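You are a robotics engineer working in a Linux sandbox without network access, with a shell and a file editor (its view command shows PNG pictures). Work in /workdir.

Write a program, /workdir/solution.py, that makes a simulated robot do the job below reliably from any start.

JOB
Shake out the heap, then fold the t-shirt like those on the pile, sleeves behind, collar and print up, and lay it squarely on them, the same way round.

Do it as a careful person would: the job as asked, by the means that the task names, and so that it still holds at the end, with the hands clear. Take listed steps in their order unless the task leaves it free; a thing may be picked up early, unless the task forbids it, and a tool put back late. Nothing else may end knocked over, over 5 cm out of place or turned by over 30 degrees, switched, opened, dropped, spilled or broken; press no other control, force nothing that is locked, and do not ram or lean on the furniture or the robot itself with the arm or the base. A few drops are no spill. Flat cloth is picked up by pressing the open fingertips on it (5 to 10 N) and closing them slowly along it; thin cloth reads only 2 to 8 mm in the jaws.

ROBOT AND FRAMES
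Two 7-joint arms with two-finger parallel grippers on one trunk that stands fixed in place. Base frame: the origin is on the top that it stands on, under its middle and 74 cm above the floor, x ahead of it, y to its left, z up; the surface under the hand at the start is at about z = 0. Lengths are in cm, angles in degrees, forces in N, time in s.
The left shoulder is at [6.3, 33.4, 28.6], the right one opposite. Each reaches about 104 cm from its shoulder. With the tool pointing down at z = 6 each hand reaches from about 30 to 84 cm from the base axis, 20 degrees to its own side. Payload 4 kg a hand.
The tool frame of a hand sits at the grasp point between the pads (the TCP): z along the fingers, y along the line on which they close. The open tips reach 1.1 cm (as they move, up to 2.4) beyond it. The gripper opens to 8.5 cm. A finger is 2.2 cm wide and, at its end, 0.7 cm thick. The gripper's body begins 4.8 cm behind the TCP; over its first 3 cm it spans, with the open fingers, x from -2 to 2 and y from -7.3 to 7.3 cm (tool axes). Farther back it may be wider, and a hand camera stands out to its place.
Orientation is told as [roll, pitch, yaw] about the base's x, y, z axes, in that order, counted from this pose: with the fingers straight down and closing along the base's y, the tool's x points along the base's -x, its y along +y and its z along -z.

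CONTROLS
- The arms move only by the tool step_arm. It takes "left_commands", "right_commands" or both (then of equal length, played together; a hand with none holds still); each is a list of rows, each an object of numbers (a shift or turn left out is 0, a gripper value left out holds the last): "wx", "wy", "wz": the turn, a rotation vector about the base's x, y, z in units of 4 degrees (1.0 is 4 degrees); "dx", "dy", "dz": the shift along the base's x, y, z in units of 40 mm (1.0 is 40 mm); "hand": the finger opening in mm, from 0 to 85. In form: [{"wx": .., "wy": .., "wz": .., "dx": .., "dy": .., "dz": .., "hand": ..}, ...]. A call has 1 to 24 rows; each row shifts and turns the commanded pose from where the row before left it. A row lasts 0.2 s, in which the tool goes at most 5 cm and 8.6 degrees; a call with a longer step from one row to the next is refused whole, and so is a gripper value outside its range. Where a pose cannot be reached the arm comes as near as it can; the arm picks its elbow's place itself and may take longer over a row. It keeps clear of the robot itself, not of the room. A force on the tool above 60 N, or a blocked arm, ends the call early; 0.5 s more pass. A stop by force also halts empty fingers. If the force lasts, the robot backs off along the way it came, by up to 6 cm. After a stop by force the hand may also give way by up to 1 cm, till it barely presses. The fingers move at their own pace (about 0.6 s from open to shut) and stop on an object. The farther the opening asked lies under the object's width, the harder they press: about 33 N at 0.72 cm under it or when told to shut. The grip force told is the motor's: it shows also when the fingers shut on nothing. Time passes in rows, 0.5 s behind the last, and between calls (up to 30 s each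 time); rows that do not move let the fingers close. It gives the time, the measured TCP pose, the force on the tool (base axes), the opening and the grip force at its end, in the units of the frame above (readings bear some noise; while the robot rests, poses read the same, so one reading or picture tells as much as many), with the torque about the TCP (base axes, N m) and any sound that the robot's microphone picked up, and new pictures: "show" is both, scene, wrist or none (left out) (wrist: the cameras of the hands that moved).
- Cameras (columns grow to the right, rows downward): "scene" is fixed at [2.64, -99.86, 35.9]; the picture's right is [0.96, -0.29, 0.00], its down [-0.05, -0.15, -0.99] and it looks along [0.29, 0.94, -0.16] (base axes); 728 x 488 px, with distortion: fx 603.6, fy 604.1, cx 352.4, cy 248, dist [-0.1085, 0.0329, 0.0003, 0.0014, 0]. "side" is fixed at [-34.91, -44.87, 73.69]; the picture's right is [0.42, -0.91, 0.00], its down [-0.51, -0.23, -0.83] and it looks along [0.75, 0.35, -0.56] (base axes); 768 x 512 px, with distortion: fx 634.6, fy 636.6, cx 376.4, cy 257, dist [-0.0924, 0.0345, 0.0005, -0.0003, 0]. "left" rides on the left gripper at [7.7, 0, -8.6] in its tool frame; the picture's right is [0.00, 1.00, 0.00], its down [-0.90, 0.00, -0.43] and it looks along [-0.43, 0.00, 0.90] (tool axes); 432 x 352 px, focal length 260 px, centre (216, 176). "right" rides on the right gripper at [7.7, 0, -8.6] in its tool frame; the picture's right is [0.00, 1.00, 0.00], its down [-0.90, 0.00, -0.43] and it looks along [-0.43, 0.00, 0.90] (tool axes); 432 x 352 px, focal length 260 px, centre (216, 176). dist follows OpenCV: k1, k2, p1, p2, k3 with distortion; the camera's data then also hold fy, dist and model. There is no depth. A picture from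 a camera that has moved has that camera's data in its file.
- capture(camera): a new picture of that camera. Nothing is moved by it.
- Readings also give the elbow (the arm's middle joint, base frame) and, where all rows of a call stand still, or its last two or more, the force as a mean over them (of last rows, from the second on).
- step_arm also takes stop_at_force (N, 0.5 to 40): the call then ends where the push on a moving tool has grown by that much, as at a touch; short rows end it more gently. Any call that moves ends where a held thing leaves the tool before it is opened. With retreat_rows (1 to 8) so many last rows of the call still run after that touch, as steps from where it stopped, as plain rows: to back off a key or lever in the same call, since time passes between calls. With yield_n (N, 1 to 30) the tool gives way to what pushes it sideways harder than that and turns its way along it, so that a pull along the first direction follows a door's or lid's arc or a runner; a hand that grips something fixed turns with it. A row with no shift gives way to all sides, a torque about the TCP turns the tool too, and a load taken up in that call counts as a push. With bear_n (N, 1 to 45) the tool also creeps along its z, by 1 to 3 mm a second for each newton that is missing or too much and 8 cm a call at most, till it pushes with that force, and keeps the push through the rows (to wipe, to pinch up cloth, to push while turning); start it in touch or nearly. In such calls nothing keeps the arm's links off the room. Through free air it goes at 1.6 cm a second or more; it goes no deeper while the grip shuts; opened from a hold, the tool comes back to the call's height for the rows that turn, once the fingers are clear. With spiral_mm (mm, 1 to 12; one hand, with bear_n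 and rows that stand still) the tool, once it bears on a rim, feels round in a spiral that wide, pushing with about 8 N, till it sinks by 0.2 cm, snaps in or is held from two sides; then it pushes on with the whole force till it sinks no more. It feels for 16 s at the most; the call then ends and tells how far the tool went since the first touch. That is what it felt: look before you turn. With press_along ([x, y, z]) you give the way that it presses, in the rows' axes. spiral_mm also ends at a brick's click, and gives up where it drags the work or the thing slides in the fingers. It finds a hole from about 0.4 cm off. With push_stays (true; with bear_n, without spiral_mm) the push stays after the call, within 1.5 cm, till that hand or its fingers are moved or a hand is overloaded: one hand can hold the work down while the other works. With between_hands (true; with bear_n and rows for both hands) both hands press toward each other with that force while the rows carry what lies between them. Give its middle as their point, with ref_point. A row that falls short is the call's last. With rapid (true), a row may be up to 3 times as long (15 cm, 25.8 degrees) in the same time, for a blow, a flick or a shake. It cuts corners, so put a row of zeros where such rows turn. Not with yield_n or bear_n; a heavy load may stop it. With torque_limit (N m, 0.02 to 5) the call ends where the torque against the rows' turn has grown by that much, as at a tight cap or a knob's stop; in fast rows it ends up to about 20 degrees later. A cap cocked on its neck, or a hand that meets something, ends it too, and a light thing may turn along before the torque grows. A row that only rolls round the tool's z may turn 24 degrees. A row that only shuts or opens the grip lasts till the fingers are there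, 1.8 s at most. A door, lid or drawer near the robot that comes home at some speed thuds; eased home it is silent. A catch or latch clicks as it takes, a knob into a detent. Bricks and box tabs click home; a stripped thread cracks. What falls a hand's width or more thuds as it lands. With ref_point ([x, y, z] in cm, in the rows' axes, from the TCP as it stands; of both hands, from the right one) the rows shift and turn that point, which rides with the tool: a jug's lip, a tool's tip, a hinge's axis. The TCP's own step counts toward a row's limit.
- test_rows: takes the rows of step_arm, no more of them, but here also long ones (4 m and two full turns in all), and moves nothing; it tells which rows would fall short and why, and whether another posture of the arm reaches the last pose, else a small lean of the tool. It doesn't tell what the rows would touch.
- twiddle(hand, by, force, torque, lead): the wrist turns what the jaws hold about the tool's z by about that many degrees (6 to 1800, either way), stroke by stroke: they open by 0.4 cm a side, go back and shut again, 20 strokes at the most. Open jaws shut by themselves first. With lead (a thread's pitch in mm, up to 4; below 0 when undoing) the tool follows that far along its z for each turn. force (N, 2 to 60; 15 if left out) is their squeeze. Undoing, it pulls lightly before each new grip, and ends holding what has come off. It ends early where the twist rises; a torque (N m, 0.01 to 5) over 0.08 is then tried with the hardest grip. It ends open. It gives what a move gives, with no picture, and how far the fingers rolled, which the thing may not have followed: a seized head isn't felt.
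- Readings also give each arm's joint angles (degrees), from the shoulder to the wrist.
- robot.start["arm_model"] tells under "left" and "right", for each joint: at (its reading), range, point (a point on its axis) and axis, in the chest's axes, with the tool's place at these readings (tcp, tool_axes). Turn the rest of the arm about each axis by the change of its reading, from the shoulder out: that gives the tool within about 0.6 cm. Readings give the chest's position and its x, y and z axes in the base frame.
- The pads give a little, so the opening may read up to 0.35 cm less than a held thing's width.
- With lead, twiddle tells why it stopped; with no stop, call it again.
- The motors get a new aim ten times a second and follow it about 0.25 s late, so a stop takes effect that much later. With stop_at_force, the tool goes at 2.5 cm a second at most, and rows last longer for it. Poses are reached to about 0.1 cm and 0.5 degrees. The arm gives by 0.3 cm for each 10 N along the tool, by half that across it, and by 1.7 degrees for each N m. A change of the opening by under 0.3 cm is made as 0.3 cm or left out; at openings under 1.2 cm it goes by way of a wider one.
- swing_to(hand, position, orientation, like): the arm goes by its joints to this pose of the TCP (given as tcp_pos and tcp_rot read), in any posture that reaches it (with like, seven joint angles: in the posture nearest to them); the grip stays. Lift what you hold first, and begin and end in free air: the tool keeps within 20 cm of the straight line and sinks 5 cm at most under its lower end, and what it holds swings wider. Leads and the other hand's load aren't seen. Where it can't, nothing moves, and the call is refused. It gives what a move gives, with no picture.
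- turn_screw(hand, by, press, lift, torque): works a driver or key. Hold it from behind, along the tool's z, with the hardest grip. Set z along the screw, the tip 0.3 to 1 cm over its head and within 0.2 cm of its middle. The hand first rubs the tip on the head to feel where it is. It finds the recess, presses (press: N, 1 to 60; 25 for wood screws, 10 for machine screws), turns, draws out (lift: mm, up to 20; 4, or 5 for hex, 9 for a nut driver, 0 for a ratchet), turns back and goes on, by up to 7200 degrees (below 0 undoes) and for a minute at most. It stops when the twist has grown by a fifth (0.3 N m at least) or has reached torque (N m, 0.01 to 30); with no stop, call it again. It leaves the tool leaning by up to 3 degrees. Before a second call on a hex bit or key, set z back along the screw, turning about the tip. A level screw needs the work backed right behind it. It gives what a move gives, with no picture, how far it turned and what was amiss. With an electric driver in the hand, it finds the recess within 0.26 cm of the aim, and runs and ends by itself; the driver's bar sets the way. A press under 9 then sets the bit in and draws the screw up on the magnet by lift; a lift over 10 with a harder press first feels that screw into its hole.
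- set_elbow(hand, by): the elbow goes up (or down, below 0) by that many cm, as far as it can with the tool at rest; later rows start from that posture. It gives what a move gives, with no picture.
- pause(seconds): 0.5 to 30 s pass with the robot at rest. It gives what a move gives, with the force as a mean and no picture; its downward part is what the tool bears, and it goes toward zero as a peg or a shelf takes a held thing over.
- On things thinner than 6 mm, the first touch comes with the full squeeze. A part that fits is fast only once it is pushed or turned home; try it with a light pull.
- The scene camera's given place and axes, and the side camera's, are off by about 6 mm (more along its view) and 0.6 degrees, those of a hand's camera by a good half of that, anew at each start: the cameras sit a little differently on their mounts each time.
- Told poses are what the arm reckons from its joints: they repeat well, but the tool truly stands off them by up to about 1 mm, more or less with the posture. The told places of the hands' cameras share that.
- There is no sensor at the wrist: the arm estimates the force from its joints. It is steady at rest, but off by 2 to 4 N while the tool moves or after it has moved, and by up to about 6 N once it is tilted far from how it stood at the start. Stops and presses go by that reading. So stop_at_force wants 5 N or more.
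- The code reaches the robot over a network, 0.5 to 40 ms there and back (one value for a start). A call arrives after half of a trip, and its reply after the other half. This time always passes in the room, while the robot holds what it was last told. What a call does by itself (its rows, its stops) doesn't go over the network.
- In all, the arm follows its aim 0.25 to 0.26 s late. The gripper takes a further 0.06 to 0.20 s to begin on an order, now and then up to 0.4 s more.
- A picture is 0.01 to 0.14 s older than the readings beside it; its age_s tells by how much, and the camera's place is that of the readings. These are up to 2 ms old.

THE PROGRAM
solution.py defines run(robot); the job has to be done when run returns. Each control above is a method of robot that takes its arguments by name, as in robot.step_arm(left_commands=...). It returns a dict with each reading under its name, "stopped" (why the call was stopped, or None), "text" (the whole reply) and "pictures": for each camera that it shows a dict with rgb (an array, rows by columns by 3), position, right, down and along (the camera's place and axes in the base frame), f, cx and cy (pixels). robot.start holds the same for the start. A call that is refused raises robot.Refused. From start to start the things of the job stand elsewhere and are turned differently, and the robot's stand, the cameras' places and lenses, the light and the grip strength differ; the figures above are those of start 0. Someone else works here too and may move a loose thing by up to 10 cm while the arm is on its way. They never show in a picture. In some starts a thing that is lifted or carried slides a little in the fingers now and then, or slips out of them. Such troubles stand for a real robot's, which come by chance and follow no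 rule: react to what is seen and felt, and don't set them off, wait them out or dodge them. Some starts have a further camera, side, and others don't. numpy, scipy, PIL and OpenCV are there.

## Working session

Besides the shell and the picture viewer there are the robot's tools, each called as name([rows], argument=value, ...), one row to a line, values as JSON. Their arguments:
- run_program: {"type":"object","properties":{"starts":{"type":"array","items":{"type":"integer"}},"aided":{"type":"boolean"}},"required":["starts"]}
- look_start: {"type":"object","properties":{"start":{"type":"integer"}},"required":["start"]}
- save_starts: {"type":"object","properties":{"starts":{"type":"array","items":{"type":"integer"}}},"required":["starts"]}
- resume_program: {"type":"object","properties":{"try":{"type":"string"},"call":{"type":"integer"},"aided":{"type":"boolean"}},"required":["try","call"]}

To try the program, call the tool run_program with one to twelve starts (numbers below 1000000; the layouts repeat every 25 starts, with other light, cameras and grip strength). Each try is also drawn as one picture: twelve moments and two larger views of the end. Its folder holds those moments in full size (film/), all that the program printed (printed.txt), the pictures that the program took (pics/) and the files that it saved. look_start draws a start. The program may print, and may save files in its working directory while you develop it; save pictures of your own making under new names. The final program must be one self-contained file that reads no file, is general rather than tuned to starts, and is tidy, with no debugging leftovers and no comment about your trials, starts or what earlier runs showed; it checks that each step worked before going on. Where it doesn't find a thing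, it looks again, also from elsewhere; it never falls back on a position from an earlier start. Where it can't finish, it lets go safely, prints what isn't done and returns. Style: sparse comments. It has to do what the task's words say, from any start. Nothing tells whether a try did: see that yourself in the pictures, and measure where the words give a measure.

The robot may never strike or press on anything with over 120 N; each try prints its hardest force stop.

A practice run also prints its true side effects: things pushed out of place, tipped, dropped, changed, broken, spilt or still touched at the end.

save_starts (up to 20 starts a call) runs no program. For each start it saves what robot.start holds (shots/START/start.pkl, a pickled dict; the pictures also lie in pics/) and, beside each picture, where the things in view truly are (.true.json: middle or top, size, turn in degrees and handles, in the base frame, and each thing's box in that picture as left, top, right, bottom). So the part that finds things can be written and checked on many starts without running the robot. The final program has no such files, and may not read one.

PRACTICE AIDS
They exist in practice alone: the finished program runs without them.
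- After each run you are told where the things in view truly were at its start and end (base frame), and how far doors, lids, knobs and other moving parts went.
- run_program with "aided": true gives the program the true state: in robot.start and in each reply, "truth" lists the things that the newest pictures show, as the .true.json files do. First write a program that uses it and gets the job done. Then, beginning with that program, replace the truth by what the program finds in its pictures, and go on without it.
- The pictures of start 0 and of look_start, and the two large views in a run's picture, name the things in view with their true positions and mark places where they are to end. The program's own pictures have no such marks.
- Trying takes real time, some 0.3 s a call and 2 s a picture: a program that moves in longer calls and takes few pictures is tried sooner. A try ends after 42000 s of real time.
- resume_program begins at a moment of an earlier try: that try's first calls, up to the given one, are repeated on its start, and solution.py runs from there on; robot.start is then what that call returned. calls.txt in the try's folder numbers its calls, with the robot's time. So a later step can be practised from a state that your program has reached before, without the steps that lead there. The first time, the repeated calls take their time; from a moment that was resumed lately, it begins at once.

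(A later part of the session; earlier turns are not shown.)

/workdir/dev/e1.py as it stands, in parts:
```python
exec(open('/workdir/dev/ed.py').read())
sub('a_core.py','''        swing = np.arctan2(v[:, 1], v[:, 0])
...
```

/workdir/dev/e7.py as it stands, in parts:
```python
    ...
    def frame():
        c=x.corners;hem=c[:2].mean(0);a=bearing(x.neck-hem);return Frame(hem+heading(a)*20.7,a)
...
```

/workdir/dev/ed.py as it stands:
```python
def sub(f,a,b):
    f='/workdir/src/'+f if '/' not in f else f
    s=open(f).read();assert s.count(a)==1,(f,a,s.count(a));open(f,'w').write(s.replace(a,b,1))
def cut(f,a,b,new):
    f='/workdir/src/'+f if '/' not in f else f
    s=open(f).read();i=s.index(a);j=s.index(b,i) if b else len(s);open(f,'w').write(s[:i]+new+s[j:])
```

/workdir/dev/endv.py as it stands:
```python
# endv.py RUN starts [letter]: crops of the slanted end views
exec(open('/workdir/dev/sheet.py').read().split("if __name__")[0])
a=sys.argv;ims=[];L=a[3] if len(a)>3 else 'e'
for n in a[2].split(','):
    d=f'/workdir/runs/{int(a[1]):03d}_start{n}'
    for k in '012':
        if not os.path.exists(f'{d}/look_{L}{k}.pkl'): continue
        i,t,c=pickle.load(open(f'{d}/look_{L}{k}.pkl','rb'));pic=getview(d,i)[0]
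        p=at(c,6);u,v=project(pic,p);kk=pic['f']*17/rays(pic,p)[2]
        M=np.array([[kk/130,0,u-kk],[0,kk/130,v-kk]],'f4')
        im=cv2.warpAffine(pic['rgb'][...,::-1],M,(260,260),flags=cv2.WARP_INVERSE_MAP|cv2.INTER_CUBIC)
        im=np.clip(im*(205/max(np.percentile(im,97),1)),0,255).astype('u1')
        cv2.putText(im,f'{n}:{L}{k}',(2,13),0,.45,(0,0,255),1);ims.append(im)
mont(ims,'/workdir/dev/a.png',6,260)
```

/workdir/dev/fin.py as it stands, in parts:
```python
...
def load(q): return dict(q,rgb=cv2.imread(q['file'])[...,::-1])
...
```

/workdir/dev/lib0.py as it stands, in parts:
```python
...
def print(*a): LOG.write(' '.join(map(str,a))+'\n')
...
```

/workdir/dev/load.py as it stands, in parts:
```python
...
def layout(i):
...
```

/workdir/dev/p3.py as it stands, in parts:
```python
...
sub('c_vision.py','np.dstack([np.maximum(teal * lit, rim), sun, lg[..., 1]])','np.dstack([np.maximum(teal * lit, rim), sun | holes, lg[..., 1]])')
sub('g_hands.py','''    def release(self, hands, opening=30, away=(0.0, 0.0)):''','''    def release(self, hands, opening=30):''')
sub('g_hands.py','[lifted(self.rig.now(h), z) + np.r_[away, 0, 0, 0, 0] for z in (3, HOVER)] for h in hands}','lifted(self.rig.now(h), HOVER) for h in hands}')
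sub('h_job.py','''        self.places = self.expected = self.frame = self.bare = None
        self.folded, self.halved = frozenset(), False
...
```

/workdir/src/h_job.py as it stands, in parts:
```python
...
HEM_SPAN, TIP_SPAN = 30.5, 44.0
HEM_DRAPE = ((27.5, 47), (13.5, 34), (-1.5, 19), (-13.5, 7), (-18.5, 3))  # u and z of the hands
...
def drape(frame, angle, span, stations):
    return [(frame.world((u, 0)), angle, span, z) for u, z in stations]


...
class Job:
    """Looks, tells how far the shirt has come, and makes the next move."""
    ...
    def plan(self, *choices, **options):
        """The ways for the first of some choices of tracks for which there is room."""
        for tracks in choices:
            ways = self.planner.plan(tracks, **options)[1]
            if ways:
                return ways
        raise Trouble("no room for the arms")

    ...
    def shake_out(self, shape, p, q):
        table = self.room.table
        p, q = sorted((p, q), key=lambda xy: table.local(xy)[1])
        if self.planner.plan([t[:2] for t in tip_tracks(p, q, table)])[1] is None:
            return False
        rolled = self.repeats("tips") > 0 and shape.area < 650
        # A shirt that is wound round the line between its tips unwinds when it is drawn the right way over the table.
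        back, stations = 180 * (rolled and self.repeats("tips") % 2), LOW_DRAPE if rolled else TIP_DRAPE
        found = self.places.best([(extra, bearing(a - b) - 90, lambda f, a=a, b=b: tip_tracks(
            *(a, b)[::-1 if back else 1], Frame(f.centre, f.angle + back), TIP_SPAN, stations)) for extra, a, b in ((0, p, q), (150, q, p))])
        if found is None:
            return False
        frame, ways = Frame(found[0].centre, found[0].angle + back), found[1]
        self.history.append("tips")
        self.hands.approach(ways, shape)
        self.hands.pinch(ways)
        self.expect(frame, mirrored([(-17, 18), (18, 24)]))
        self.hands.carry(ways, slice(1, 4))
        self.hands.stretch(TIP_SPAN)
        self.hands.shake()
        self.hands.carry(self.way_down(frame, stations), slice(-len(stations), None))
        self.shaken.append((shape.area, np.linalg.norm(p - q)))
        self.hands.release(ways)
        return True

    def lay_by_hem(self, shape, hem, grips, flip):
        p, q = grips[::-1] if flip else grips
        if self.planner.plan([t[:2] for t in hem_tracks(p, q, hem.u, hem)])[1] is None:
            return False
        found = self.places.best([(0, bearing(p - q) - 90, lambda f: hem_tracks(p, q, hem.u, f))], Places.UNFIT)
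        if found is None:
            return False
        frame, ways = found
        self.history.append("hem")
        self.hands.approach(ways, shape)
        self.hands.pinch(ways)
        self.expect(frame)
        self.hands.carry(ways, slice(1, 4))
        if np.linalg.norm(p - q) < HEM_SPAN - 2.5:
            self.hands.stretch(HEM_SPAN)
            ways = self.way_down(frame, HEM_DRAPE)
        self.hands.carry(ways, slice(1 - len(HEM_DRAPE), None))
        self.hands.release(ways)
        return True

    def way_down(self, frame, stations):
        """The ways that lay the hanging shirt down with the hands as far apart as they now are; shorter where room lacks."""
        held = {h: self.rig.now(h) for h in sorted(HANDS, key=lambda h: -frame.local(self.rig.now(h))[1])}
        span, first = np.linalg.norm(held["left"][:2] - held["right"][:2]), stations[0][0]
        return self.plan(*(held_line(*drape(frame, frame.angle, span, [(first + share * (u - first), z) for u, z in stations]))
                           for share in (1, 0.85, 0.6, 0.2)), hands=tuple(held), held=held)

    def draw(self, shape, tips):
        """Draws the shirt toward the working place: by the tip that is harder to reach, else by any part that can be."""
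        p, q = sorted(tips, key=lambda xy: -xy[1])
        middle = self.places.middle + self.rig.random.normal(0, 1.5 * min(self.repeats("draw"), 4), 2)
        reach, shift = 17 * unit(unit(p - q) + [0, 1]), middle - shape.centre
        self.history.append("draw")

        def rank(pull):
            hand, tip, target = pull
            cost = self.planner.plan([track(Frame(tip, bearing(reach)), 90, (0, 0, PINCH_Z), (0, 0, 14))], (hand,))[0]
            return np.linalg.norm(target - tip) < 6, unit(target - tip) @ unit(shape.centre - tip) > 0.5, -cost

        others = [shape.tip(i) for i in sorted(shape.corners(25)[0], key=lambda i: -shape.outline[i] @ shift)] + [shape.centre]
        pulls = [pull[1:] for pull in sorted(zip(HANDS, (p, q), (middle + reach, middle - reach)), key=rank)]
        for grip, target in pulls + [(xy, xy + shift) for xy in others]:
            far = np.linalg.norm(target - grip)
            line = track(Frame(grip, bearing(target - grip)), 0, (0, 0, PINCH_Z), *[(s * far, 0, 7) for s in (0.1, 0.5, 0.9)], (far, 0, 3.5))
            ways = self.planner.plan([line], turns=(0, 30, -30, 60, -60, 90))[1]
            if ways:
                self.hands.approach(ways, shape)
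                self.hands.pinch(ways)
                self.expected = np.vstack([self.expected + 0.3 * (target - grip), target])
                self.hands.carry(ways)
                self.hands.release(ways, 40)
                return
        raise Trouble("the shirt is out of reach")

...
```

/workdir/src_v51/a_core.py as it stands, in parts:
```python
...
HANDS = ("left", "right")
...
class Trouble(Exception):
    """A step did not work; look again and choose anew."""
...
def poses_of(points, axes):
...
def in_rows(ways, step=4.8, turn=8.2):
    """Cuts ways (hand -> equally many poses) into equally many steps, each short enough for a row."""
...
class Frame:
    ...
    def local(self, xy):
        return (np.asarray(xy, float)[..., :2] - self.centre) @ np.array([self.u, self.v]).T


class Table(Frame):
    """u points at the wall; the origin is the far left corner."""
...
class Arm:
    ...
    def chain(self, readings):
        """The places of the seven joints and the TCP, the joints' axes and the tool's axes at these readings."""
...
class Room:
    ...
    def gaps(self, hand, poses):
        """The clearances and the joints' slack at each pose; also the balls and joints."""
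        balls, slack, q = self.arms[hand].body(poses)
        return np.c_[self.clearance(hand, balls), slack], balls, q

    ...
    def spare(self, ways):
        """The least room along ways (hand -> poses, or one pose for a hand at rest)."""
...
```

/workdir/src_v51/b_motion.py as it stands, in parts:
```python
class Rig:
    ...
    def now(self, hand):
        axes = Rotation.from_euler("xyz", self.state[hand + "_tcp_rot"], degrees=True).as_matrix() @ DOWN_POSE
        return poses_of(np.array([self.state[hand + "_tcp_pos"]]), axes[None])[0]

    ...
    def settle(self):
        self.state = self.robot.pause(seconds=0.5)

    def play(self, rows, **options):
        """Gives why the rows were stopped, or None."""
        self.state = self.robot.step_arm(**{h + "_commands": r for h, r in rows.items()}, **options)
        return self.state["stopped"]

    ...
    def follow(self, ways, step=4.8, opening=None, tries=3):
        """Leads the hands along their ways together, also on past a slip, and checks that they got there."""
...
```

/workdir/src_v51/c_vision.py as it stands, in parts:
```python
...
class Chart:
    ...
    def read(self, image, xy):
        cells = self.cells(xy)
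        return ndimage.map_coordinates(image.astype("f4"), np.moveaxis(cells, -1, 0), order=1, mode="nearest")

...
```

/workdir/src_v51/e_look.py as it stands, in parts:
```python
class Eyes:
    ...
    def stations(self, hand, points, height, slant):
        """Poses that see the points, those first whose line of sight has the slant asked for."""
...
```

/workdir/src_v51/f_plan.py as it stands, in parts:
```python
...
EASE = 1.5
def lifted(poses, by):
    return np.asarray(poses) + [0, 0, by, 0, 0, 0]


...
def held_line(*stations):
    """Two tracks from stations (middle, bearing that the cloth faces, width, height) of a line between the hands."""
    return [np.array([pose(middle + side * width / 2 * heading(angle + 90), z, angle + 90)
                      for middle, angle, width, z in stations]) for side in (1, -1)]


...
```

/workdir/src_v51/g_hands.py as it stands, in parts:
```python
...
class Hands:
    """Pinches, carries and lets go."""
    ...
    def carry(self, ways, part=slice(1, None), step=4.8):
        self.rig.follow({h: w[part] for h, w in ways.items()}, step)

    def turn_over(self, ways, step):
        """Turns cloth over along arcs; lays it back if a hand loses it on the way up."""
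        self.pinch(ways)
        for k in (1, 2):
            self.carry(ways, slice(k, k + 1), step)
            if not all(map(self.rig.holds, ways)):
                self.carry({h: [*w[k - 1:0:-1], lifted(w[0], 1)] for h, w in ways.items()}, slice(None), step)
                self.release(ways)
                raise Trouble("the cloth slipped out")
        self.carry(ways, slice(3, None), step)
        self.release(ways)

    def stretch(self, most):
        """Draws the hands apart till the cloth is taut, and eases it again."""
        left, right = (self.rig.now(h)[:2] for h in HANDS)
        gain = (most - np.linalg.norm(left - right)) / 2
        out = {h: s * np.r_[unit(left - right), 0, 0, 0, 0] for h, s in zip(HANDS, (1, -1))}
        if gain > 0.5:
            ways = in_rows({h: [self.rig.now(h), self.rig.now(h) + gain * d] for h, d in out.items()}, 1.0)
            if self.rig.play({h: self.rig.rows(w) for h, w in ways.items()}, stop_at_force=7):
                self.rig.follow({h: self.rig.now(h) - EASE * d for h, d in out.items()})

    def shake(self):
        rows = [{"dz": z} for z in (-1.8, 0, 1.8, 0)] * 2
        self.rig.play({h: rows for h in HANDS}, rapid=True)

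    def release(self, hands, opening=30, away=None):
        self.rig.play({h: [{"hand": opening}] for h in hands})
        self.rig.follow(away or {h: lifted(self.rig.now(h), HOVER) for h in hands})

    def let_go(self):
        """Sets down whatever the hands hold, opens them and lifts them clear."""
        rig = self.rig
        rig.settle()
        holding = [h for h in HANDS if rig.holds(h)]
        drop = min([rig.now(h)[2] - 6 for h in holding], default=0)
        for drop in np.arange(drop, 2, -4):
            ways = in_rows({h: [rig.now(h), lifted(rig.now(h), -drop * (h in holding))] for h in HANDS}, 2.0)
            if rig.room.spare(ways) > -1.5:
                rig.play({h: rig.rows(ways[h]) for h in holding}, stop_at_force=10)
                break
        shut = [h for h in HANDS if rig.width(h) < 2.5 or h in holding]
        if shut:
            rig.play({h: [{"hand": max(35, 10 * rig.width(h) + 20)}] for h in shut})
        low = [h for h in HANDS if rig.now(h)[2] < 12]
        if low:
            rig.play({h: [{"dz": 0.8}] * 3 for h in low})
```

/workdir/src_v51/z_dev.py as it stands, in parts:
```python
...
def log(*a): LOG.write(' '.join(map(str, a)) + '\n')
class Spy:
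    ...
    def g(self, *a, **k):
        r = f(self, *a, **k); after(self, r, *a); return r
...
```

View /workdir/dev/a.png

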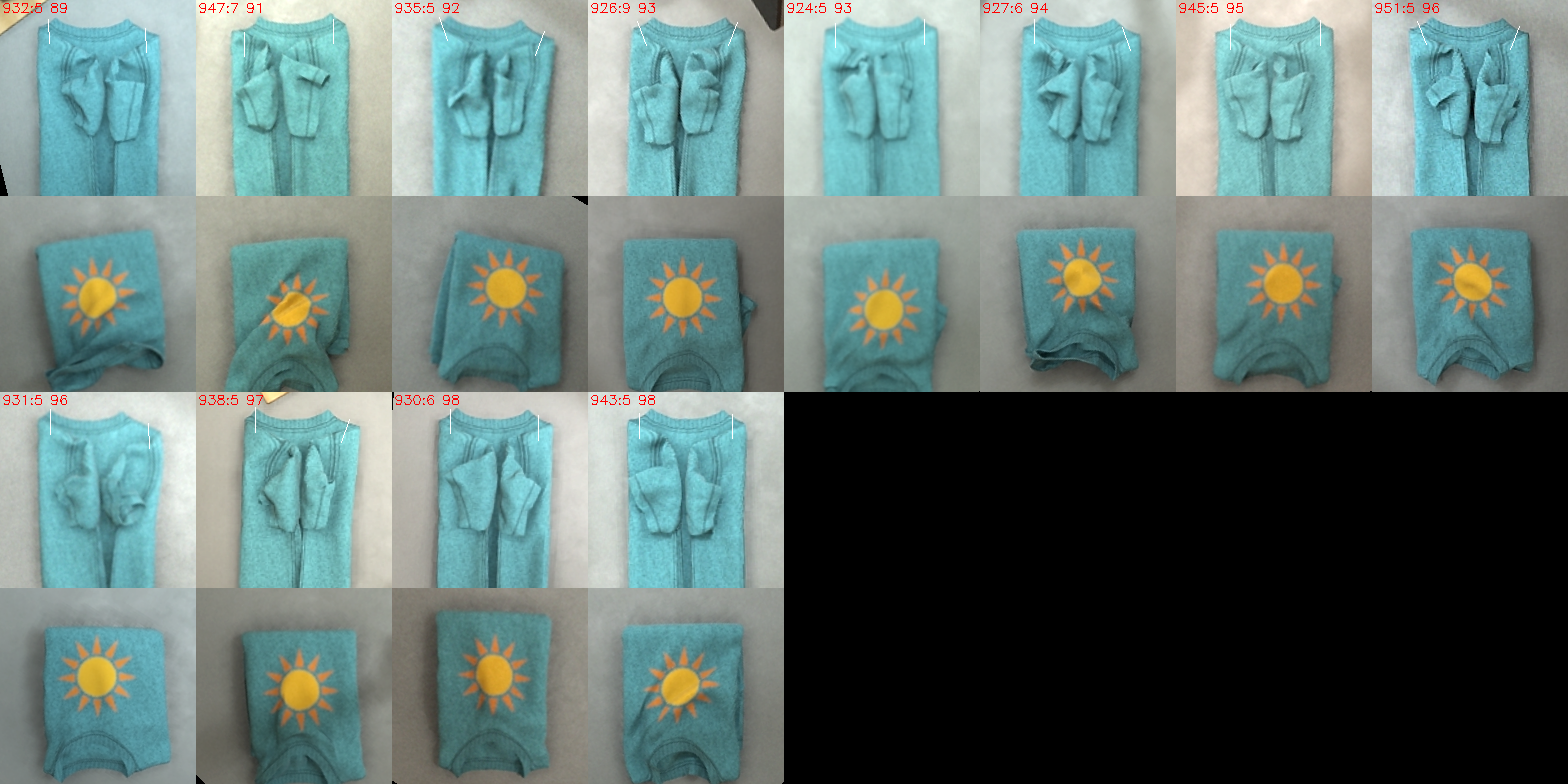

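```bash
cd /workdir; python3 dev/endv.py 52 924,926,927,930,931,935,938,943,945,951; grep -n "TROUBLE" runs/052_start924/log.txt runs/052_start926/log.txt | cut -c1-150; n=$(grep -n TROUBLE runs/052_start924/log.txt | head -1 | cut -d: -f1); sed -n "$((n-5)),$((n+8))p" runs/052_start924/log.txt | cut -c1-290; grep -B3 -A3 TROUBLE runs/052_start926/log.txt | cut -c1-330
```

```text
runs/052_start924/log.txt:247:TROUBLE no free way for the arms < travel<bring<look_from<__init__<inspect
runs/052_start924/log.txt:255:TROUBLE no free way for the arms < travel<bring<look_from<__init__<inspect
runs/052_start926/log.txt:48:TROUBLE no room for the arms < plan<way_down<shake_out<<genexpr><unfold<fold
runs/052_start926/log.txt:99:TROUBLE no room for the arms < plan<way_down<lay_by_hem<lay<unfold<fold
#215 [2918s t=439.5] step_arm/15 look_from>bring>travel  l [-12.5, -12.5, 29.5] F[-2.3, 1.2, 0.6] w8.48/0.0 q[88, 26, -3, 86, -37, 76, 27]
#216 [2919s t=440.7] step_arm/16 look_from>bring>travel  l [-12.5, -12.5, 29.5] F[-2.2, 1.2, 0.6] w8.48/0.1 q[88, 26, -3, 86, -37, 76, 27]
#217 [2920s t=441.4] step_arm/16 look_from>bring>travel  l [-12.5, -12.5, 29.5] F[-2.3, 1.2, 0.6] w8.48/0.1 q[88, 26, -3, 86, -37, 76, 27]
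#218 [2920s t=442.2] step_arm/16 look_from>bring>travel  l [-12.5, -12.5, 29.5] F[-2.3, 1.2, 0.6] w8.48/0.0 q[88, 26, -3, 86, -37, 76, 27]
#219 [2921s t=442.9] step_arm/16 look_from>bring>travel  l [-12.5, -12.5, 29.5] F[-2.3, 1.3, 0.5] w8.48/0.1 q[88, 26, -3, 86, -37, 76, 27]
TROUBLE no free way for the arms < travel<bring<look_from<__init__<inspect
#220 [2922s t=444.3] pause/0 run>let_go>settle  
#221 [2925s t=448.4] step_arm/15 look_from>bring>travel  l [-7.8, -12.0, 29.1] F[-1.5, 0.7, 0.3] w8.48/0.1 q[45, 51, -83, 86, 19, 69, -20]
#222 [2927s t=451.3] set_elbow/0 bring>travel>raise_elbow  l [-7.9, -12.0, 29.2] F[-1.4, 0.6, -0.6] w8.48/0.0 q[72, 27, -20, 87, -27, 73, 20]
#223 [2928s t=452.8] swing_to/7 travel>raise_elbow>swing  l [-7.9, -12.0, 29.2] F[-1.8, 0.8, -0.1] w8.48/0.1 q[83, 25, -3, 88, -34, 76, 26]
#224 [2928s t=453.5] step_arm/14 look_from>bring>travel  l [-7.7, -12.0, 29.1] F[-1.8, 0.7, 0.2] w8.48/0.1 q[83, 25, -3, 88, -34, 76, 26]
#225 [2929s t=454.2] step_arm/14 look_from>bring>travel  l [-7.7, -12.0, 29.1] F[-1.8, 0.7, 0.2] w8.48/0.0 q[83, 25, -3, 88, -34, 76, 26]
#226 [2929s t=455.0] step_arm/14 look_from>bring>travel  l [-7.7, -12.0, 29.1] F[-1.8, 0.6, 0.1] w8.48/0.0 q[83, 25, -3, 88, -34, 76, 26]
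TROUBLE no free way for the arms < travel<bring<look_from<__init__<inspect
#40 [480s t=94.3] step_arm/2 <genexpr>>shake_out>carry  l [34.9, 15.2, 36.6] F[0.3, 2.2, -1.3] w0.35/33.2 q[56, 22, 11, 78, 17, 107, -23] | r [15.0, 15.1, 36.8] F[-0.3, 0.0, -0.3] w0.38/32.9 q[112, 4, 41, 100, -16, 49, -64]
#41 [570s t=99.6] step_arm/13 <genexpr>>shake_out>stretch  l [46.8, 15.2, 36.6] F[-4.3, 2.2, -1.5] w0.35/33.1 q[46, 35, 15, 57, 18, 110, -9] | r [3.2, 14.9, 36.8] F[5.9, 0.2, 1.1] w0.38/32.9 q[123, 2, 30, 101, 2, 47, -95]
#42 [610s t=101.9] step_arm/8 <genexpr>>shake_out>shake  l [46.8, 15.3, 36.6] F[-4.7, 3.5, -0.9] w0.35/32.2 q[45, 35, 14, 58, 19, 110, -10] | r [3.2, 14.8, 36.8] F[4.2, 0.2, 0.7] w0.38/32.9 q[118, 2, 24, 101, 2, 47, -95]
TROUBLE no room for the arms < plan<way_down<shake_out<<genexpr><unfold<fold
#43 [628s t=102.9] pause/0 run>let_go>settle  
#44 [656s t=105.2] step_arm/1 run>run>let_go  l [46.8, 15.4, 36.5] F[-0.6, 2.8, -1.4] w3.49/0.0 q[45, 34, 14, 58, 19, 110, -10] | r [3.2, 14.9, 36.8] F[0.6, 0.3, 1.5] w3.52/0.0 q[118, 2, 24, 101, 2, 47, -96]
#45 [659s t=107.9] step_arm/9 look_from>bring>travel  r [21.1, -5.0, 40.1] F[0.3, -0.7, 0.9] w8.51/0.1 q[116, -20, 32, 106, 21, 73, -26]
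--
#84 [1347s t=203.4] step_arm/2 lay>lay_by_hem>pinch  r [14.4, 7.0, 2.7] F[-0.4, 0.2, 3.2] w0.32/3.3 q[77, 39, -1, 114, 1, 28, 8]
#85 [1422s t=207.5] step_arm/17 lay>lay_by_hem>carry  l [48.2, -23.1, 46.7] F[-1.8, -0.6, -0.2] w0.38/32.6 q[57, 38, -12, 32, 27, 82, 84] | r [21.9, -30.4, 46.6] F[0.5, 0.2, -0.3] w0.26/32.8 q[63, -29, -8, 106, 31, 106, -27]
#86 [1442s t=208.6] step_arm/2 lay>lay_by_hem>stretch  l [49.8, -22.6, 46.7] F[-1.0, -3.4, 0.1] w0.38/32.4 q[55, 39, -13, 31, 26, 83, 85] | r [20.4, -30.8, 46.6] F[0.7, 0.6, 0.4] w0.26/32.4 q[62, -30, -10, 106, 30, 107, -28]
TROUBLE no room for the arms < plan<way_down<lay_by_hem<lay<unfold<fold
#87 [1460s t=209.7] pause/0 run>let_go>settle  
#88 [1482s t=210.8] step_arm/1 run>run>let_go  l [49.8, -22.6, 46.7] F[-0.1, -3.1, 0.2] w3.49/0.0 q[55, 39, -13, 31, 26, 83, 85] | r [20.4, -30.8, 46.6] F[-0.1, 0.5, 0.8] w3.52/0.1 q[62, -30, -10, 106, 30, 107, -28]
#89 [1501s t=215.0] step_arm/17 look_from>bring>travel  l [30.5, 21.6, 30.1] F[0.5, -0.9, -0.5] w8.51/0.0 q[27, -4, 2, 112, 0, 72, 0]
```

View /workdir/dev/a.png

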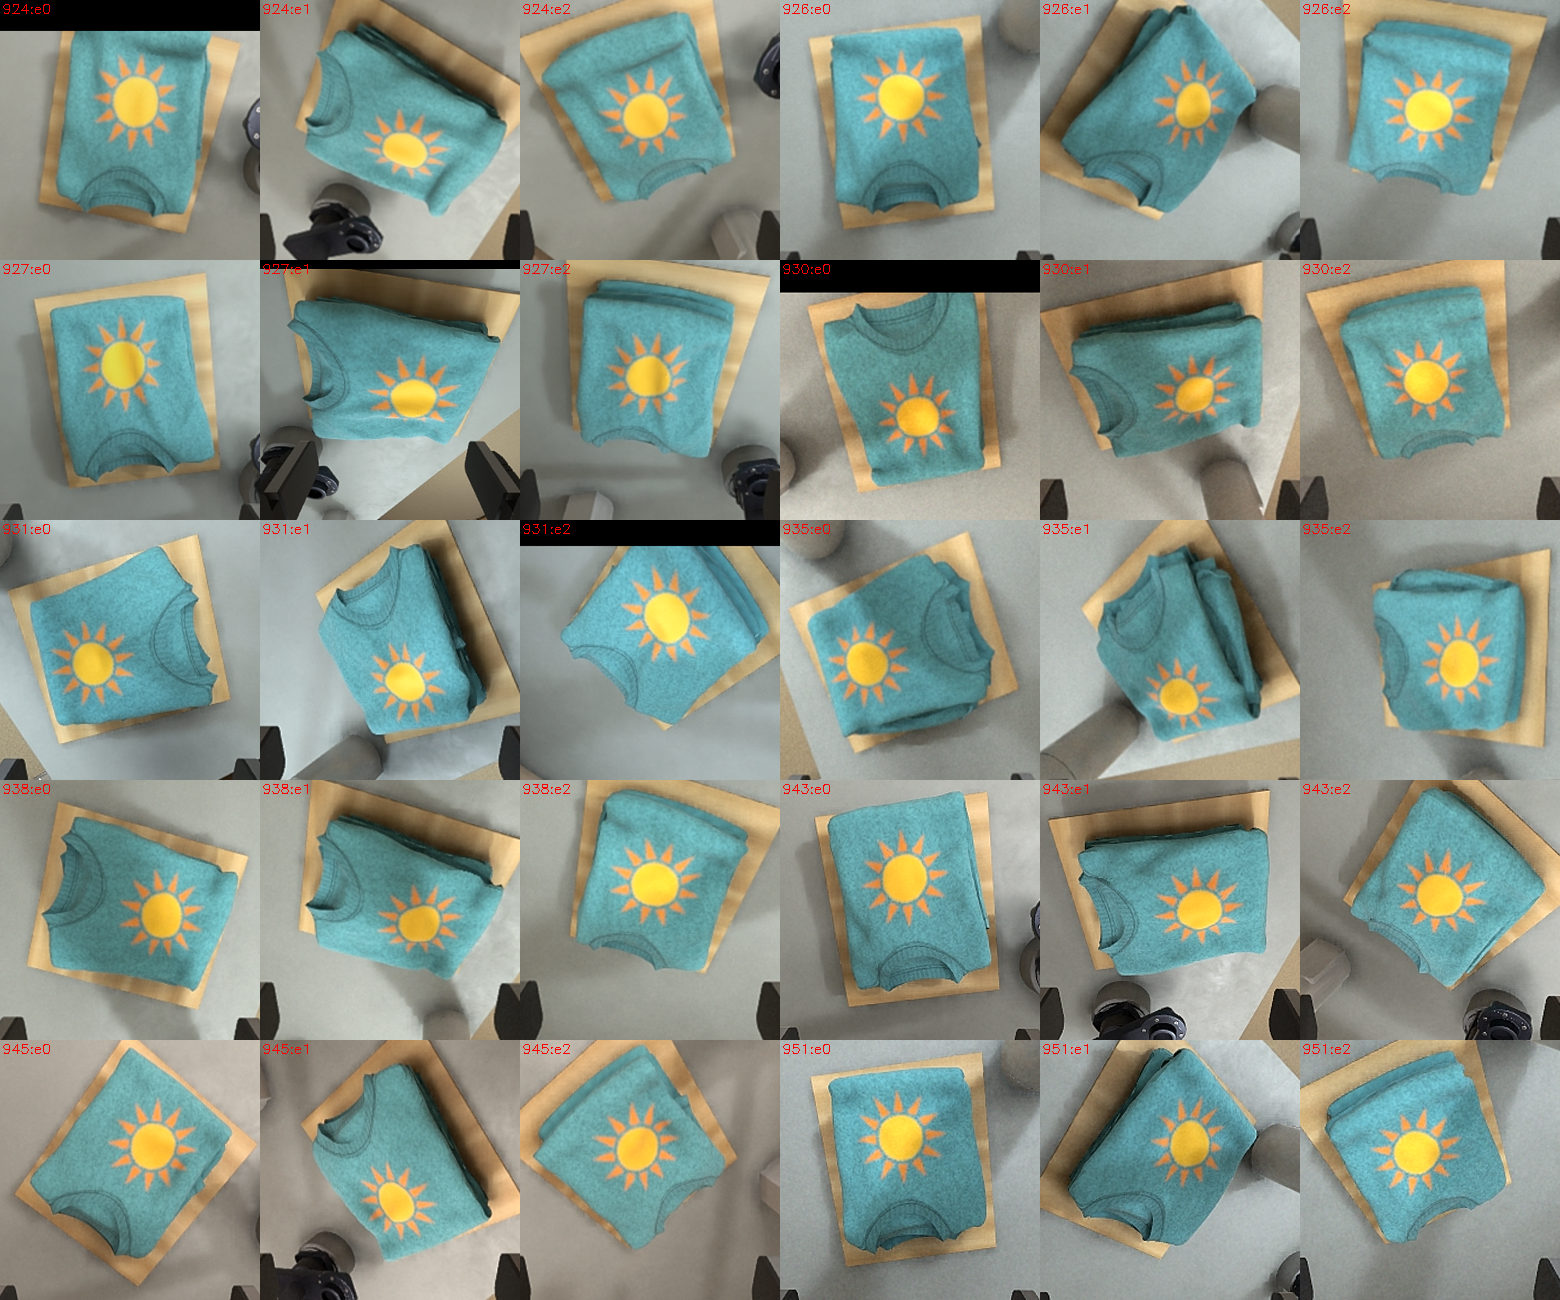

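```bash
cd /workdir; cp -r src src_v52; cat > /tmp/e.py <<'E'
exec(open('/workdir/dev/ed.py').read())
sub('g_hands.py','''                self.carry({h: [*w[k - 1:0:-1], lifted(w[0], 1)] for h, w in ways.items()}, slice(None), step)
                self.release(ways)
''','''                self.put_back(ways, k - 1)
''')
sub('g_hands.py','''    def stretch(self, most):
        """Draws the hands apart till the cloth is taut, and eases it again."""
''','''    def put_back(self, ways, reached):
        self.carry({h: [*w[reached:0:-1], lifted(w[0], 1)] for h, w in ways.items()}, slice(None), 3)
        self.release(ways)

    def stretch(self, most):
        """Draws the hands apart and tells whether they got so far; if the cloth is taut sooner, eases it again."""
''')
sub('g_hands.py','''                self.rig.follow({h: self.rig.now(h) - EASE * d for h, d in out.items()})
''','''                self.rig.follow({h: self.rig.now(h) - EASE * d for h, d in out.items()})
                return False
        return True
''')
sub('g_hands.py','''        for drop in np.arange(drop, 2, -4):
''','''        least = min(rig.room.spare({h: np.tile(rig.now(h), (2, 1)) for h in HANDS}) - 0.3, -1.5)
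        for drop in np.arange(drop, 2, -4):
''')
sub('g_hands.py','rig.room.spare(ways) > -1.5:','rig.room.spare(ways) > least:')
sub('h_job.py','''        self.hands.stretch(TIP_SPAN)
        self.hands.shake()
        self.hands.carry(self.way_down(frame, stations), slice(-len(stations), None))
''','''        if not self.hands.stretch(TIP_SPAN):
            ways = self.way_down(ways, frame, stations)
        self.hands.shake()
        self.hands.carry(ways, slice(-len(stations), None))
''')
sub('h_job.py','''        if np.linalg.norm(p - q) < HEM_SPAN - 2.5:
            self.hands.stretch(HEM_SPAN)
            ways = self.way_down(frame, HEM_DRAPE)
''','''        if np.linalg.norm(p - q) < HEM_SPAN - 2.5 and not self.hands.stretch(HEM_SPAN):
            ways = self.way_down(ways, frame, HEM_DRAPE)
''')
cut('h_job.py','    def way_down(','    def draw(','''    def way_down(self, lift, frame, stations):
        """The ways that lay the hanging shirt down with the hands as far apart as they now are. Without any, puts it back."""
        held = {h: self.rig.now(h) for h in sorted(HANDS, key=lambda h: -frame.local(self.rig.now(h))[1])}
        span, first = np.linalg.norm(held["left"][:2] - held["right"][:2]), stations[0][0]
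        try:
            return self.plan(*(held_line(*drape(frame, frame.angle, span, [(first + share * (u - first), z) for u, z in stations]))
                               for share in (1, 0.85, 0.6, 0.2)), hands=tuple(held), held=held)
        except Trouble:
            self.hands.put_back(lift, 3)
            raise

''')
E
python3 /tmp/e.py; grep -h "TABLE" runs/052_start926/log.txt runs/052_start951/log.txt runs/050_start901/log.txt; cat > dev/t_lg.py <<'E'
exec(open('/workdir/dev/load.py').read())
import re
s,room,heap=layout(1);l=open('/workdir/runs/052_start926/log.txt').readline();t=[float(x) for x in re.findall(r'-?\d+\.?\d*',l)];room.table=Table(t[:2],t[2])
for Q in ({'left':[45,35,14,58,19,110,-10],'right':[118,2,24,101,2,47,-95]},{'left':[55,39,-13,31,26,83,85],'right':[62,-30,-10,106,30,107,-28]}):
    P={}
    for h,q in Q.items():
        p,_,a=room.arms[h].chain(q);P[h]=poses_of(p[-1:],a[None])[0]
    print(P,[round(room.spare(in_rows({h:[p,lifted(p,-d)] for h,p in P.items()},2.)),1) for d in (0,5,10,15,20,25,30)])
    for h in P: g=room.gaps(h,P[h])[0][0];print(h,g.argmin(),g.min().round(1))
E
python3 dev/t_lg.py; grep -n "stretch" runs/05[02]_*/log.txt | grep -c stopped;  grep -n "step_arm.*>stretch" runs/05[02]_*/log.txt | grep -vc "stopped\|step_arm/1 "
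```

```text
TABLE [11.2 57.1] 45.5
TABLE [11.2 58.5] 45.5
TABLE [11.7 58.4] 45.0
{'left': array([ 47. ,  15.9,  36.2, -18.8,   4.9, -34.2]), 'right': array([  3.1,  14.9,  36.9,   0.2,  -0.2, -30.3])} [np.float64(-2.3), np.float64(-2.3), np.float64(-2.3), np.float64(-2.3), np.float64(-2.3), -50.0, -50.0]
left 17 -2.3
right 3 4.2
{'left': array([  49.3,  -22.5,   46.3, -145. ,  -28.4,   15.5]), 'right': array([ 20.7, -30.9,  46.6,  34.3, -29.9,  16.2])} [np.float64(-2.3), np.float64(-2.3), np.float64(-2.3), np.float64(-2.3), np.float64(-2.9), np.float64(-4.2), np.float64(-9.1)]
left 26 1.7
right 24 -2.3
28
37
```

```bash
cd /workdir; cat > /tmp/e.py <<'E'
exec(open('/workdir/dev/ed.py').read())
sub('h_job.py','''        if not self.hands.stretch(TIP_SPAN):
            ways = self.way_down(ways, frame, stations)
        self.hands.shake()
        self.hands.carry(ways, slice(-len(stations), None))
''','''        as_planned = self.hands.stretch(TIP_SPAN)
        self.hands.shake()
        self.hands.carry(ways if as_planned else self.way_down(ways, frame, stations), slice(-len(stations), None))
''')
sub('g_hands.py','''        self.rig.play({h: rows for h in HANDS}, rapid=True)
''','''        self.rig.play({h: rows for h in HANDS}, rapid=True)
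        self.rig.settle()
''')
E
python3 /tmp/e.py; cat > dev/t_put.py <<'E'
_st = Hands.stretch; CNT = [0]
def _s(self, most):
    _st(self, most); CNT[0] += 1; return CNT[0] > 2
Hands.stretch = _s
_pl = Job.plan
def _p(self, *c, **k):
    if 'held' in k and CNT[0] == 1: raise Trouble('forced')
    return _pl(self, *c, **k)
Job.plan = _p
E
./build.sh dev/m36.py dev/t_put.py; (python3 dev/fake.py 1 v | grep -i "put_back\|TROUBLE\|HISTORY\|CRASH\|Error" | cut -c1-200) & (python3 dev/fake.py 13 | tail -2 | cut -c1-200); wait; cat src/c_vision.py
```

```text
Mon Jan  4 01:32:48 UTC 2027
#40 [65s t=0.0] step_arm/15 way_down>put_back>carry  l [20.7, -5.5, 28.4] F[0.0, 0.0, 0.0] w0.6/30 q[37, 32, -8, 52, 4, 97, 136] | r [31.4, -21.3, 28.4] F[0.0, 0.0, 0.0] w0.6/30 q[0, 7, 35, 97, -4, 78
#41 [65s t=0.0] step_arm/15 way_down>put_back>carry  l [-7.9, -16.7, 3.7] F[0.0, 0.0, 0.0] w0.6/30 q[37, 32, -8, 52, 4, 97, 136] | r [11.5, -17.8, 3.7] F[0.0, 0.0, 0.0] w0.6/30 q[0, 7, 35, 97, -4, 78,
#42 [65s t=0.0] step_arm/1 put_back>g>release  l [-7.9, -16.7, 3.7] F[0.0, 0.0, 0.0] w3.0/0 q[37, 32, -8, 52, 4, 97, 136] | r [11.5, -17.8, 3.7] F[0.0, 0.0, 0.0] w3.0/0 q[0, 7, 35, 97, -4, 78, -145]
#43 [65s t=0.0] step_arm/3 put_back>g>release  l [-7.9, -16.7, 13.7] F[0.0, 0.0, 0.0] w3.0/0 q[37, 32, -8, 52, 4, 97, 136] | r [11.5, -17.8, 13.7] F[0.0, 0.0, 0.0] w3.0/0 q[0, 7, 35, 97, -4, 78, -145]
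TROUBLE forced < _p<way_down<shake_out<<genexpr><unfold<fold
HISTORY ['tips', 'hem', 'side 1', 'side -1', 'half', 'stack']
HISTORY ['tips', 'hem', 'side 1', 'side -1', 'half', 'stack']
13 173s


# ---------------------------------------------------------------- pictures

def rays(pic, points):
    d = np.asarray(points, float) - pic["position"]
    depth = d @ pic["along"]
    near = np.maximum(depth, 1e-3)
    return d @ pic["right"] / near, d @ pic["down"] / near, depth


def project(pic, points):
    x, y, depth = rays(pic, points)
    r2 = x * x + y * y
    hidden = (depth < 1) | (r2 > 1.5)
    if "dist" in pic:
        k1, k2, p1, p2, k3 = pic["dist"]
        gain = 1 + k1 * r2 + k2 * r2 ** 2 + k3 * r2 ** 3
        x, y = (x * gain + 2 * p1 * x * y + p2 * (r2 + 2 * x * x),
                y * gain + p1 * (r2 + 2 * y * y) + 2 * p2 * x * y)
    u, v = pic["cx"] + pic["f"] * x, pic["cy"] + pic.get("fy", pic["f"]) * y
    return np.where(hidden, -9, u).astype("f4"), np.where(hidden, -9, v).astype("f4")


def sample(pic, image, points):
    """The image's values at a grid of points; NaN where they are out of view."""
    u, v = project(pic, points)
    return cv2.remap(image, u, v, cv2.INTER_LINEAR, borderMode=cv2.BORDER_CONSTANT, borderValue=[np.nan] * 4)


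def logs(rgb, blur=0.7):
    return np.log(cv2.GaussianBlur(rgb.astype("f4"), (0, 0), blur) + 6)


def tealness(lg):
    return np.minimum(lg[..., 1], lg[..., 2] + 0.12) - lg[..., 0] - 1.5 * np.maximum(lg[..., 2] - lg[..., 1] - 0.15, 0)


def yellowness(lg):
    return (lg[..., 0] + lg[..., 1]) / 2 - lg[..., 2]


def behind_fingers(x, y):
    return ((y > 0.1 + np.clip(np.abs(x) - 0.5, 0, 0.2)) & (np.abs(x) > 0.29)) | (y > 0.52)


def blocked(pic, room, poses, own=None):
    """Where the robot itself is in the picture."""
    height, width = pic["rgb"].shape[:2]
    mask = np.zeros((height, width), "u1")
    rods = Room.FIXED + list(room.bases.values())
    balls = [(c, r) for a, b, r in rods for c in np.linspace(a, b, int(np.linalg.norm(np.subtract(a, b)) / r) + 2)]
    for hand, p in poses.items():
        body = list(zip(room.arms[hand].body(p)[0][0], Arm.RADII + 1.0))
        balls += body[:3] if hand == own else body
    for centre, radius in balls:
        depth = rays(pic, centre)[2]
        u, v = project(pic, centre)
        if depth > radius and u != -9:
            reach = np.linalg.norm(centre - pic["position"])
            cv2.circle(mask, (int(u), int(v)), int(pic["f"] * radius * reach / depth ** 2), 1, -1)
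    if own:
        y, x = (np.mgrid[:height, :width] - np.array([pic["cy"], pic["cx"]])[:, None, None]) / pic["f"]
        bright = pic["rgb"].max(-1)
        dark = ndimage.binary_opening(bright < 0.62 * np.median(bright), iterations=2, border_value=1)
        mask |= ndimage.binary_dilation(dark & behind_fingers(x * 1.1, y + 0.06), iterations=7)
    return mask > 0


def find_table(pics):
    """Fits the table's outline: it is grey, and the wall and the floor around it are warmer in colour."""
    images = []
    for pic in pics:
        lg = logs(pic["rgb"], 0.9)
        lg[(tealness(lg) > 0.15) | (lg.max(-1) < np.log(40))] = np.nan
        images.append(lg[..., 0] - lg[..., 2] + 0.25 * lg[..., 1])
        images.append(lg[..., 0] - lg[..., 2])

    def steps(angle, wall, side, lengthwise, far):
        frame = Frame((0, 0), angle)
        grid = np.stack(np.meshgrid(wall, side, indexing="ij"), -1)
        points = np.dstack([frame.world(grid), np.zeros(grid.shape[:2])])
        total = 0
        for pic, image in zip(pics, images[(0 if far else 1)::2]):
            seen = sample(pic, image, points)
            seen = seen if lengthwise else seen.T
            total = total + np.nan_to_num(np.clip(seen[2:] - seen[:-2], -0.15, 0.15))
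        return np.pad(total, ((1, 1), (0, 0)))

    grid = np.arange(-130.0, 130.5)
    depth, length = (int(s) for s in TABLE_SIZE)
    best = (-np.inf,)
    for angle in np.arange(-75, 76, 1.5):
        ends = np.cumsum(ndimage.maximum_filter1d(steps(angle, grid, grid, True, False), 1, 0), 1)
        sides = np.cumsum(steps(angle, grid, grid, False, False), 1)
        u, v = np.meshgrid(np.arange(150, 130 + depth), np.arange(135, 125 + length), indexing="ij")
        edges = [ends[u, v] - ends[u, v - length], ends[u - depth, v - length] - ends[u - depth, v],
                 sides[v, u] - sides[v, u - depth], sides[v - length, u - depth] - sides[v - length, u]]
        score = sum(ndimage.uniform_filter(np.sign(e) * np.abs(e) ** 0.8, 3) for e in edges)
        i = np.unravel_index(score.argmax(), score.shape)
        best = max(best, (score[i], angle, grid[u[i]], grid[v[i]]))
    _, rough, wall, side = best
    offsets = wall + np.arange(-6, 6, 0.4)
    fits = []
    for angle in rough + np.arange(-2.5, 2.6, 0.5):
        score = steps(angle, offsets, side - np.arange(2, length - 2), True, True).sum(1)
        fits.append((score.max(), angle, offsets[score.argmax()]))
    _, angle, wall = max(fits)
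    return Table(Frame((0, 0), angle).world([wall, side]), angle)


class View:
    """A picture with its colours set against the table's grey: where cloth is, and where the print."""

    def __init__(self, pic, room, poses, own=None):
        self.pic = pic
        hidden = blocked(pic, room, poses, own)
        lg = logs(pic["rgb"], 0.5)
        grid = np.stack(np.meshgrid(*(-np.arange(3, s - 2, 1.5) for s in TABLE_SIZE)), -1)
        grey = sample(pic, np.where((hidden | (tealness(lg) > 0.15))[..., None], np.nan, lg),
                      np.dstack([room.table.world(grid), np.zeros(grid.shape[:2])])).reshape(-1, 3)
        grey = grey[np.isfinite(grey[:, 0])]
        if len(grey) > 40:
            lg = lg - np.median(grey - grey.mean(1, keepdims=True), axis=0).astype("f4")
        teal = tealness(lg)
        level = np.median(teal[teal > 0.3]) if (teal > 0.3).sum() > 50 else 0.6
        teal = np.clip(teal / np.clip(0.75 * level, 0.35, 0.6), 0, 1)
        lit = lg.max(-1) > np.log(26)
        warm = (lg[..., 0] - lg[..., 2] > 0.35) & (lg[..., 0] > np.log(45))
        sun = self.print_in(lg, warm, teal > 0.5)
        whole = ndimage.binary_closing((teal > 0.5) | sun, iterations=4)
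        holes, count = ndimage.label(ndimage.binary_fill_holes(whole) & ~whole)
        printed = ndimage.mean(warm | ndimage.binary_dilation(sun, iterations=20), holes, np.arange(count + 1))
        holes = (holes > 0) & (printed > 0.2)[holes]  # in a bright picture the print's rays are washed out
        rim = (whole | holes) & ndimage.binary_dilation(sun | holes, iterations=7)
        self.layers = np.dstack([np.maximum(teal * lit, rim), sun | holes, lg[..., 1]]).astype("f4")
        self.layers[hidden & (self.layers[..., 0] < 0.7)] = np.nan

    @staticmethod
    def print_in(lg, warm, teal):
        """The warm patches that lie in teal; strong yellow may also lie at its edge."""
        labels, count = ndimage.label(warm)
        index = np.arange(count + 1)
        ring = np.where(ndimage.maximum_filter(labels, 7) > 0, 0, ndimage.maximum_filter(labels, 11))
        cloth, other = (np.bincount(ring.ravel(), mask.ravel(), count + 1) for mask in (teal, ~teal))
        share = cloth / (cloth + other + 1)
        yellow = ndimage.mean((yellowness(lg) > 0.9) & (lg[..., 0] - lg[..., 1] < 0.35), labels, index)
        within = (index > 0) & (share > 0.62)
        beside = np.isin(index, labels[ndimage.binary_dilation(within[labels], iterations=6)])
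        enclosed = beside & (other < 0.3 * cloth + 10)
        return ((index > 0) & (within | enclosed | ((yellow > 0.25) & (beside | (share > 0.2)))))[labels]


class Chart:
    """What the views agree on, seen from above at the height z."""

    CELL = 0.25

    def __init__(self, views, table, z=0.4):
        self.table, self.views, self.z = table, views, z
        grid = np.stack(np.meshgrid(*(-np.arange(-4, s + 4, self.CELL) for s in TABLE_SIZE), indexing="ij"), -1)
        self.xy = table.world(grid)
        points = np.dstack([self.xy, np.full(grid.shape[:2], z)])
        self.layers = np.array([sample(v.pic, v.layers, points) for v in views])
        known = np.isfinite(self.layers[..., 0])
        self.count = known.sum(0)
        self.on_table = table.inside(self.xy) > 0
        cloth = np.where(known, self.layers[..., 0], 1).min(0) > 0.5
        self.cloth = ndimage.binary_opening(cloth & (self.count > 0), iterations=1)
        self.sun = np.nan_to_num(self.layers[..., 1]).max(0) > 0.5

    def cells(self, xy):
        return (4 - self.table.local(xy)) / self.CELL

    def place(self, cells):
        return self.table.world(4 - np.asarray(cells, float) * self.CELL)

    def read(self, image, xy):
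        cells = self.cells(xy)
        return ndimage.map_coordinates(image.astype("f4"), np.moveaxis(cells, -1, 0), order=1, mode="nearest")

    def blobs(self, mask, least):
        """The connected parts of at least so many square cm, largest first."""
        labels, count = ndimage.label(mask)
        areas = np.bincount(labels.ravel())[1:] * self.CELL ** 2
        return [labels == i + 1 for i in np.argsort(-areas) if areas[i] >= least]

    def behind(self, pile):
        """Where the pile stands, or hides the table from one of the views."""
        eyes = [np.array(view.pic["position"]) for view in self.views]
        places = [self.xy] + [self.xy + (e[:2] - self.xy) * (pile.top - self.z) / (e[2] - self.z) for e in eyes]
        return np.min([pile.distance(xy) for xy in places], 0) < -1.5

    def unseen_rim(self, mask):
        """The cells next to a part that none of the views shows."""
        return ndimage.binary_dilation(mask, iterations=2) & (self.count == 0) & self.on_table

    def middle(self, mask):
        return self.xy[mask].mean(0)

    def area(self, mask):
        return mask.sum() * self.CELL ** 2


class Pile(Frame):
    """The top shirt of the pile; u points at its collar."""

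    def __init__(self, centre, angle, length, width, top):
        super().__init__(centre, angle)
        self.length, self.width, self.top = length, width, top

    def distance(self, xy):
        """How far points are outside the pile and its board."""
        out = np.abs(self.local(xy)) - [self.length / 2 + 3, self.width / 2 + 3]
        return np.linalg.norm(np.maximum(out, 0), axis=-1) + np.minimum(out.max(-1), 0)


def box_of(points, rough):
    """The rectangle that fits the points, with its u within 30 degrees of the rough bearing."""
    fits = []
    for angle in rough + np.arange(-30, 30, 0.5):
        uv = Frame((0, 0), angle).local(points)
        low, high = np.percentile(uv, [1.5, 98.5], axis=0)
        fits.append((np.prod(high - low), angle))
    frame = Frame((0, 0), min(fits)[1])
    low, high = np.percentile(frame.local(points), [0.3, 99.7], axis=0)
    return Frame(frame.world((low + high) / 2), frame.angle), high - low


def locate_sun(views, table, near):
    """Where the middle of the print is, from two or more views, or None."""
    lines = []
    for view in views:
        chart = Chart([view], table, 4.0)
        suns = chart.blobs(ndimage.binary_opening(chart.sun & chart.cloth, iterations=5), 8)
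        suns = [chart.middle(s) for s in suns if np.linalg.norm(chart.middle(s) - near) < 16 and not chart.unseen_rim(s).any()]
        if suns:
            lines.append((np.array(view.pic["position"]), unit(at(suns[0], 4.0) - view.pic["position"])))
    if len(lines) < 2:
        return None
    flat = [np.eye(3) - np.outer(d, d) for _, d in lines]
    return np.linalg.lstsq(sum(flat), sum(f @ p for f, (p, _) in zip(flat, lines)), rcond=None)[0]


def read_pile(views, table, near):
    """Measures a folded shirt with its print up, or gives None."""
    sun = locate_sun(views, table, near)
    if sun is None:
        return None
    chart = Chart(views, table, sun[2] - 0.4)
    tops = [b for b in chart.blobs(ndimage.binary_fill_holes(chart.cloth), 200) if chart.read(b, sun[None])[0] > 0.5]
    if not tops or chart.area(chart.unseen_rim(tops[0])) > 4:
        return None
    top = ndimage.binary_opening(tops[0], iterations=4)
    box, (length, width) = box_of(chart.xy[top], bearing(chart.middle(top) - sun[:2]))
    if not (15 < width < 26 and 18 < length < 30 and chart.area(top) > 0.8 * length * width):
        return None
    # The box misses the rounded sides and the points of the collar.
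    return Pile(box.world([0.45, 0]), box.angle, length + 1.1, width + 0.8, sun[2] + 0.5)
```

```bash
cd /workdir; cp -r src src_v53; cat src/[a-y]_*.py > solution.py; python3 -m py_compile solution.py; cp solution.py final_v53.py; grep -n "open(\|pickle\|import os\|print(\|truth\|MOST_MOVES" solution.py
```

```text
1434:MOST_MOVES = 100
1895:    while (moves < MOST_MOVES or job.bare) and len(troubles) < 10:
1905:    print("Not done: the shirt is not folded and on the pile.", *troubles[-1:])
```

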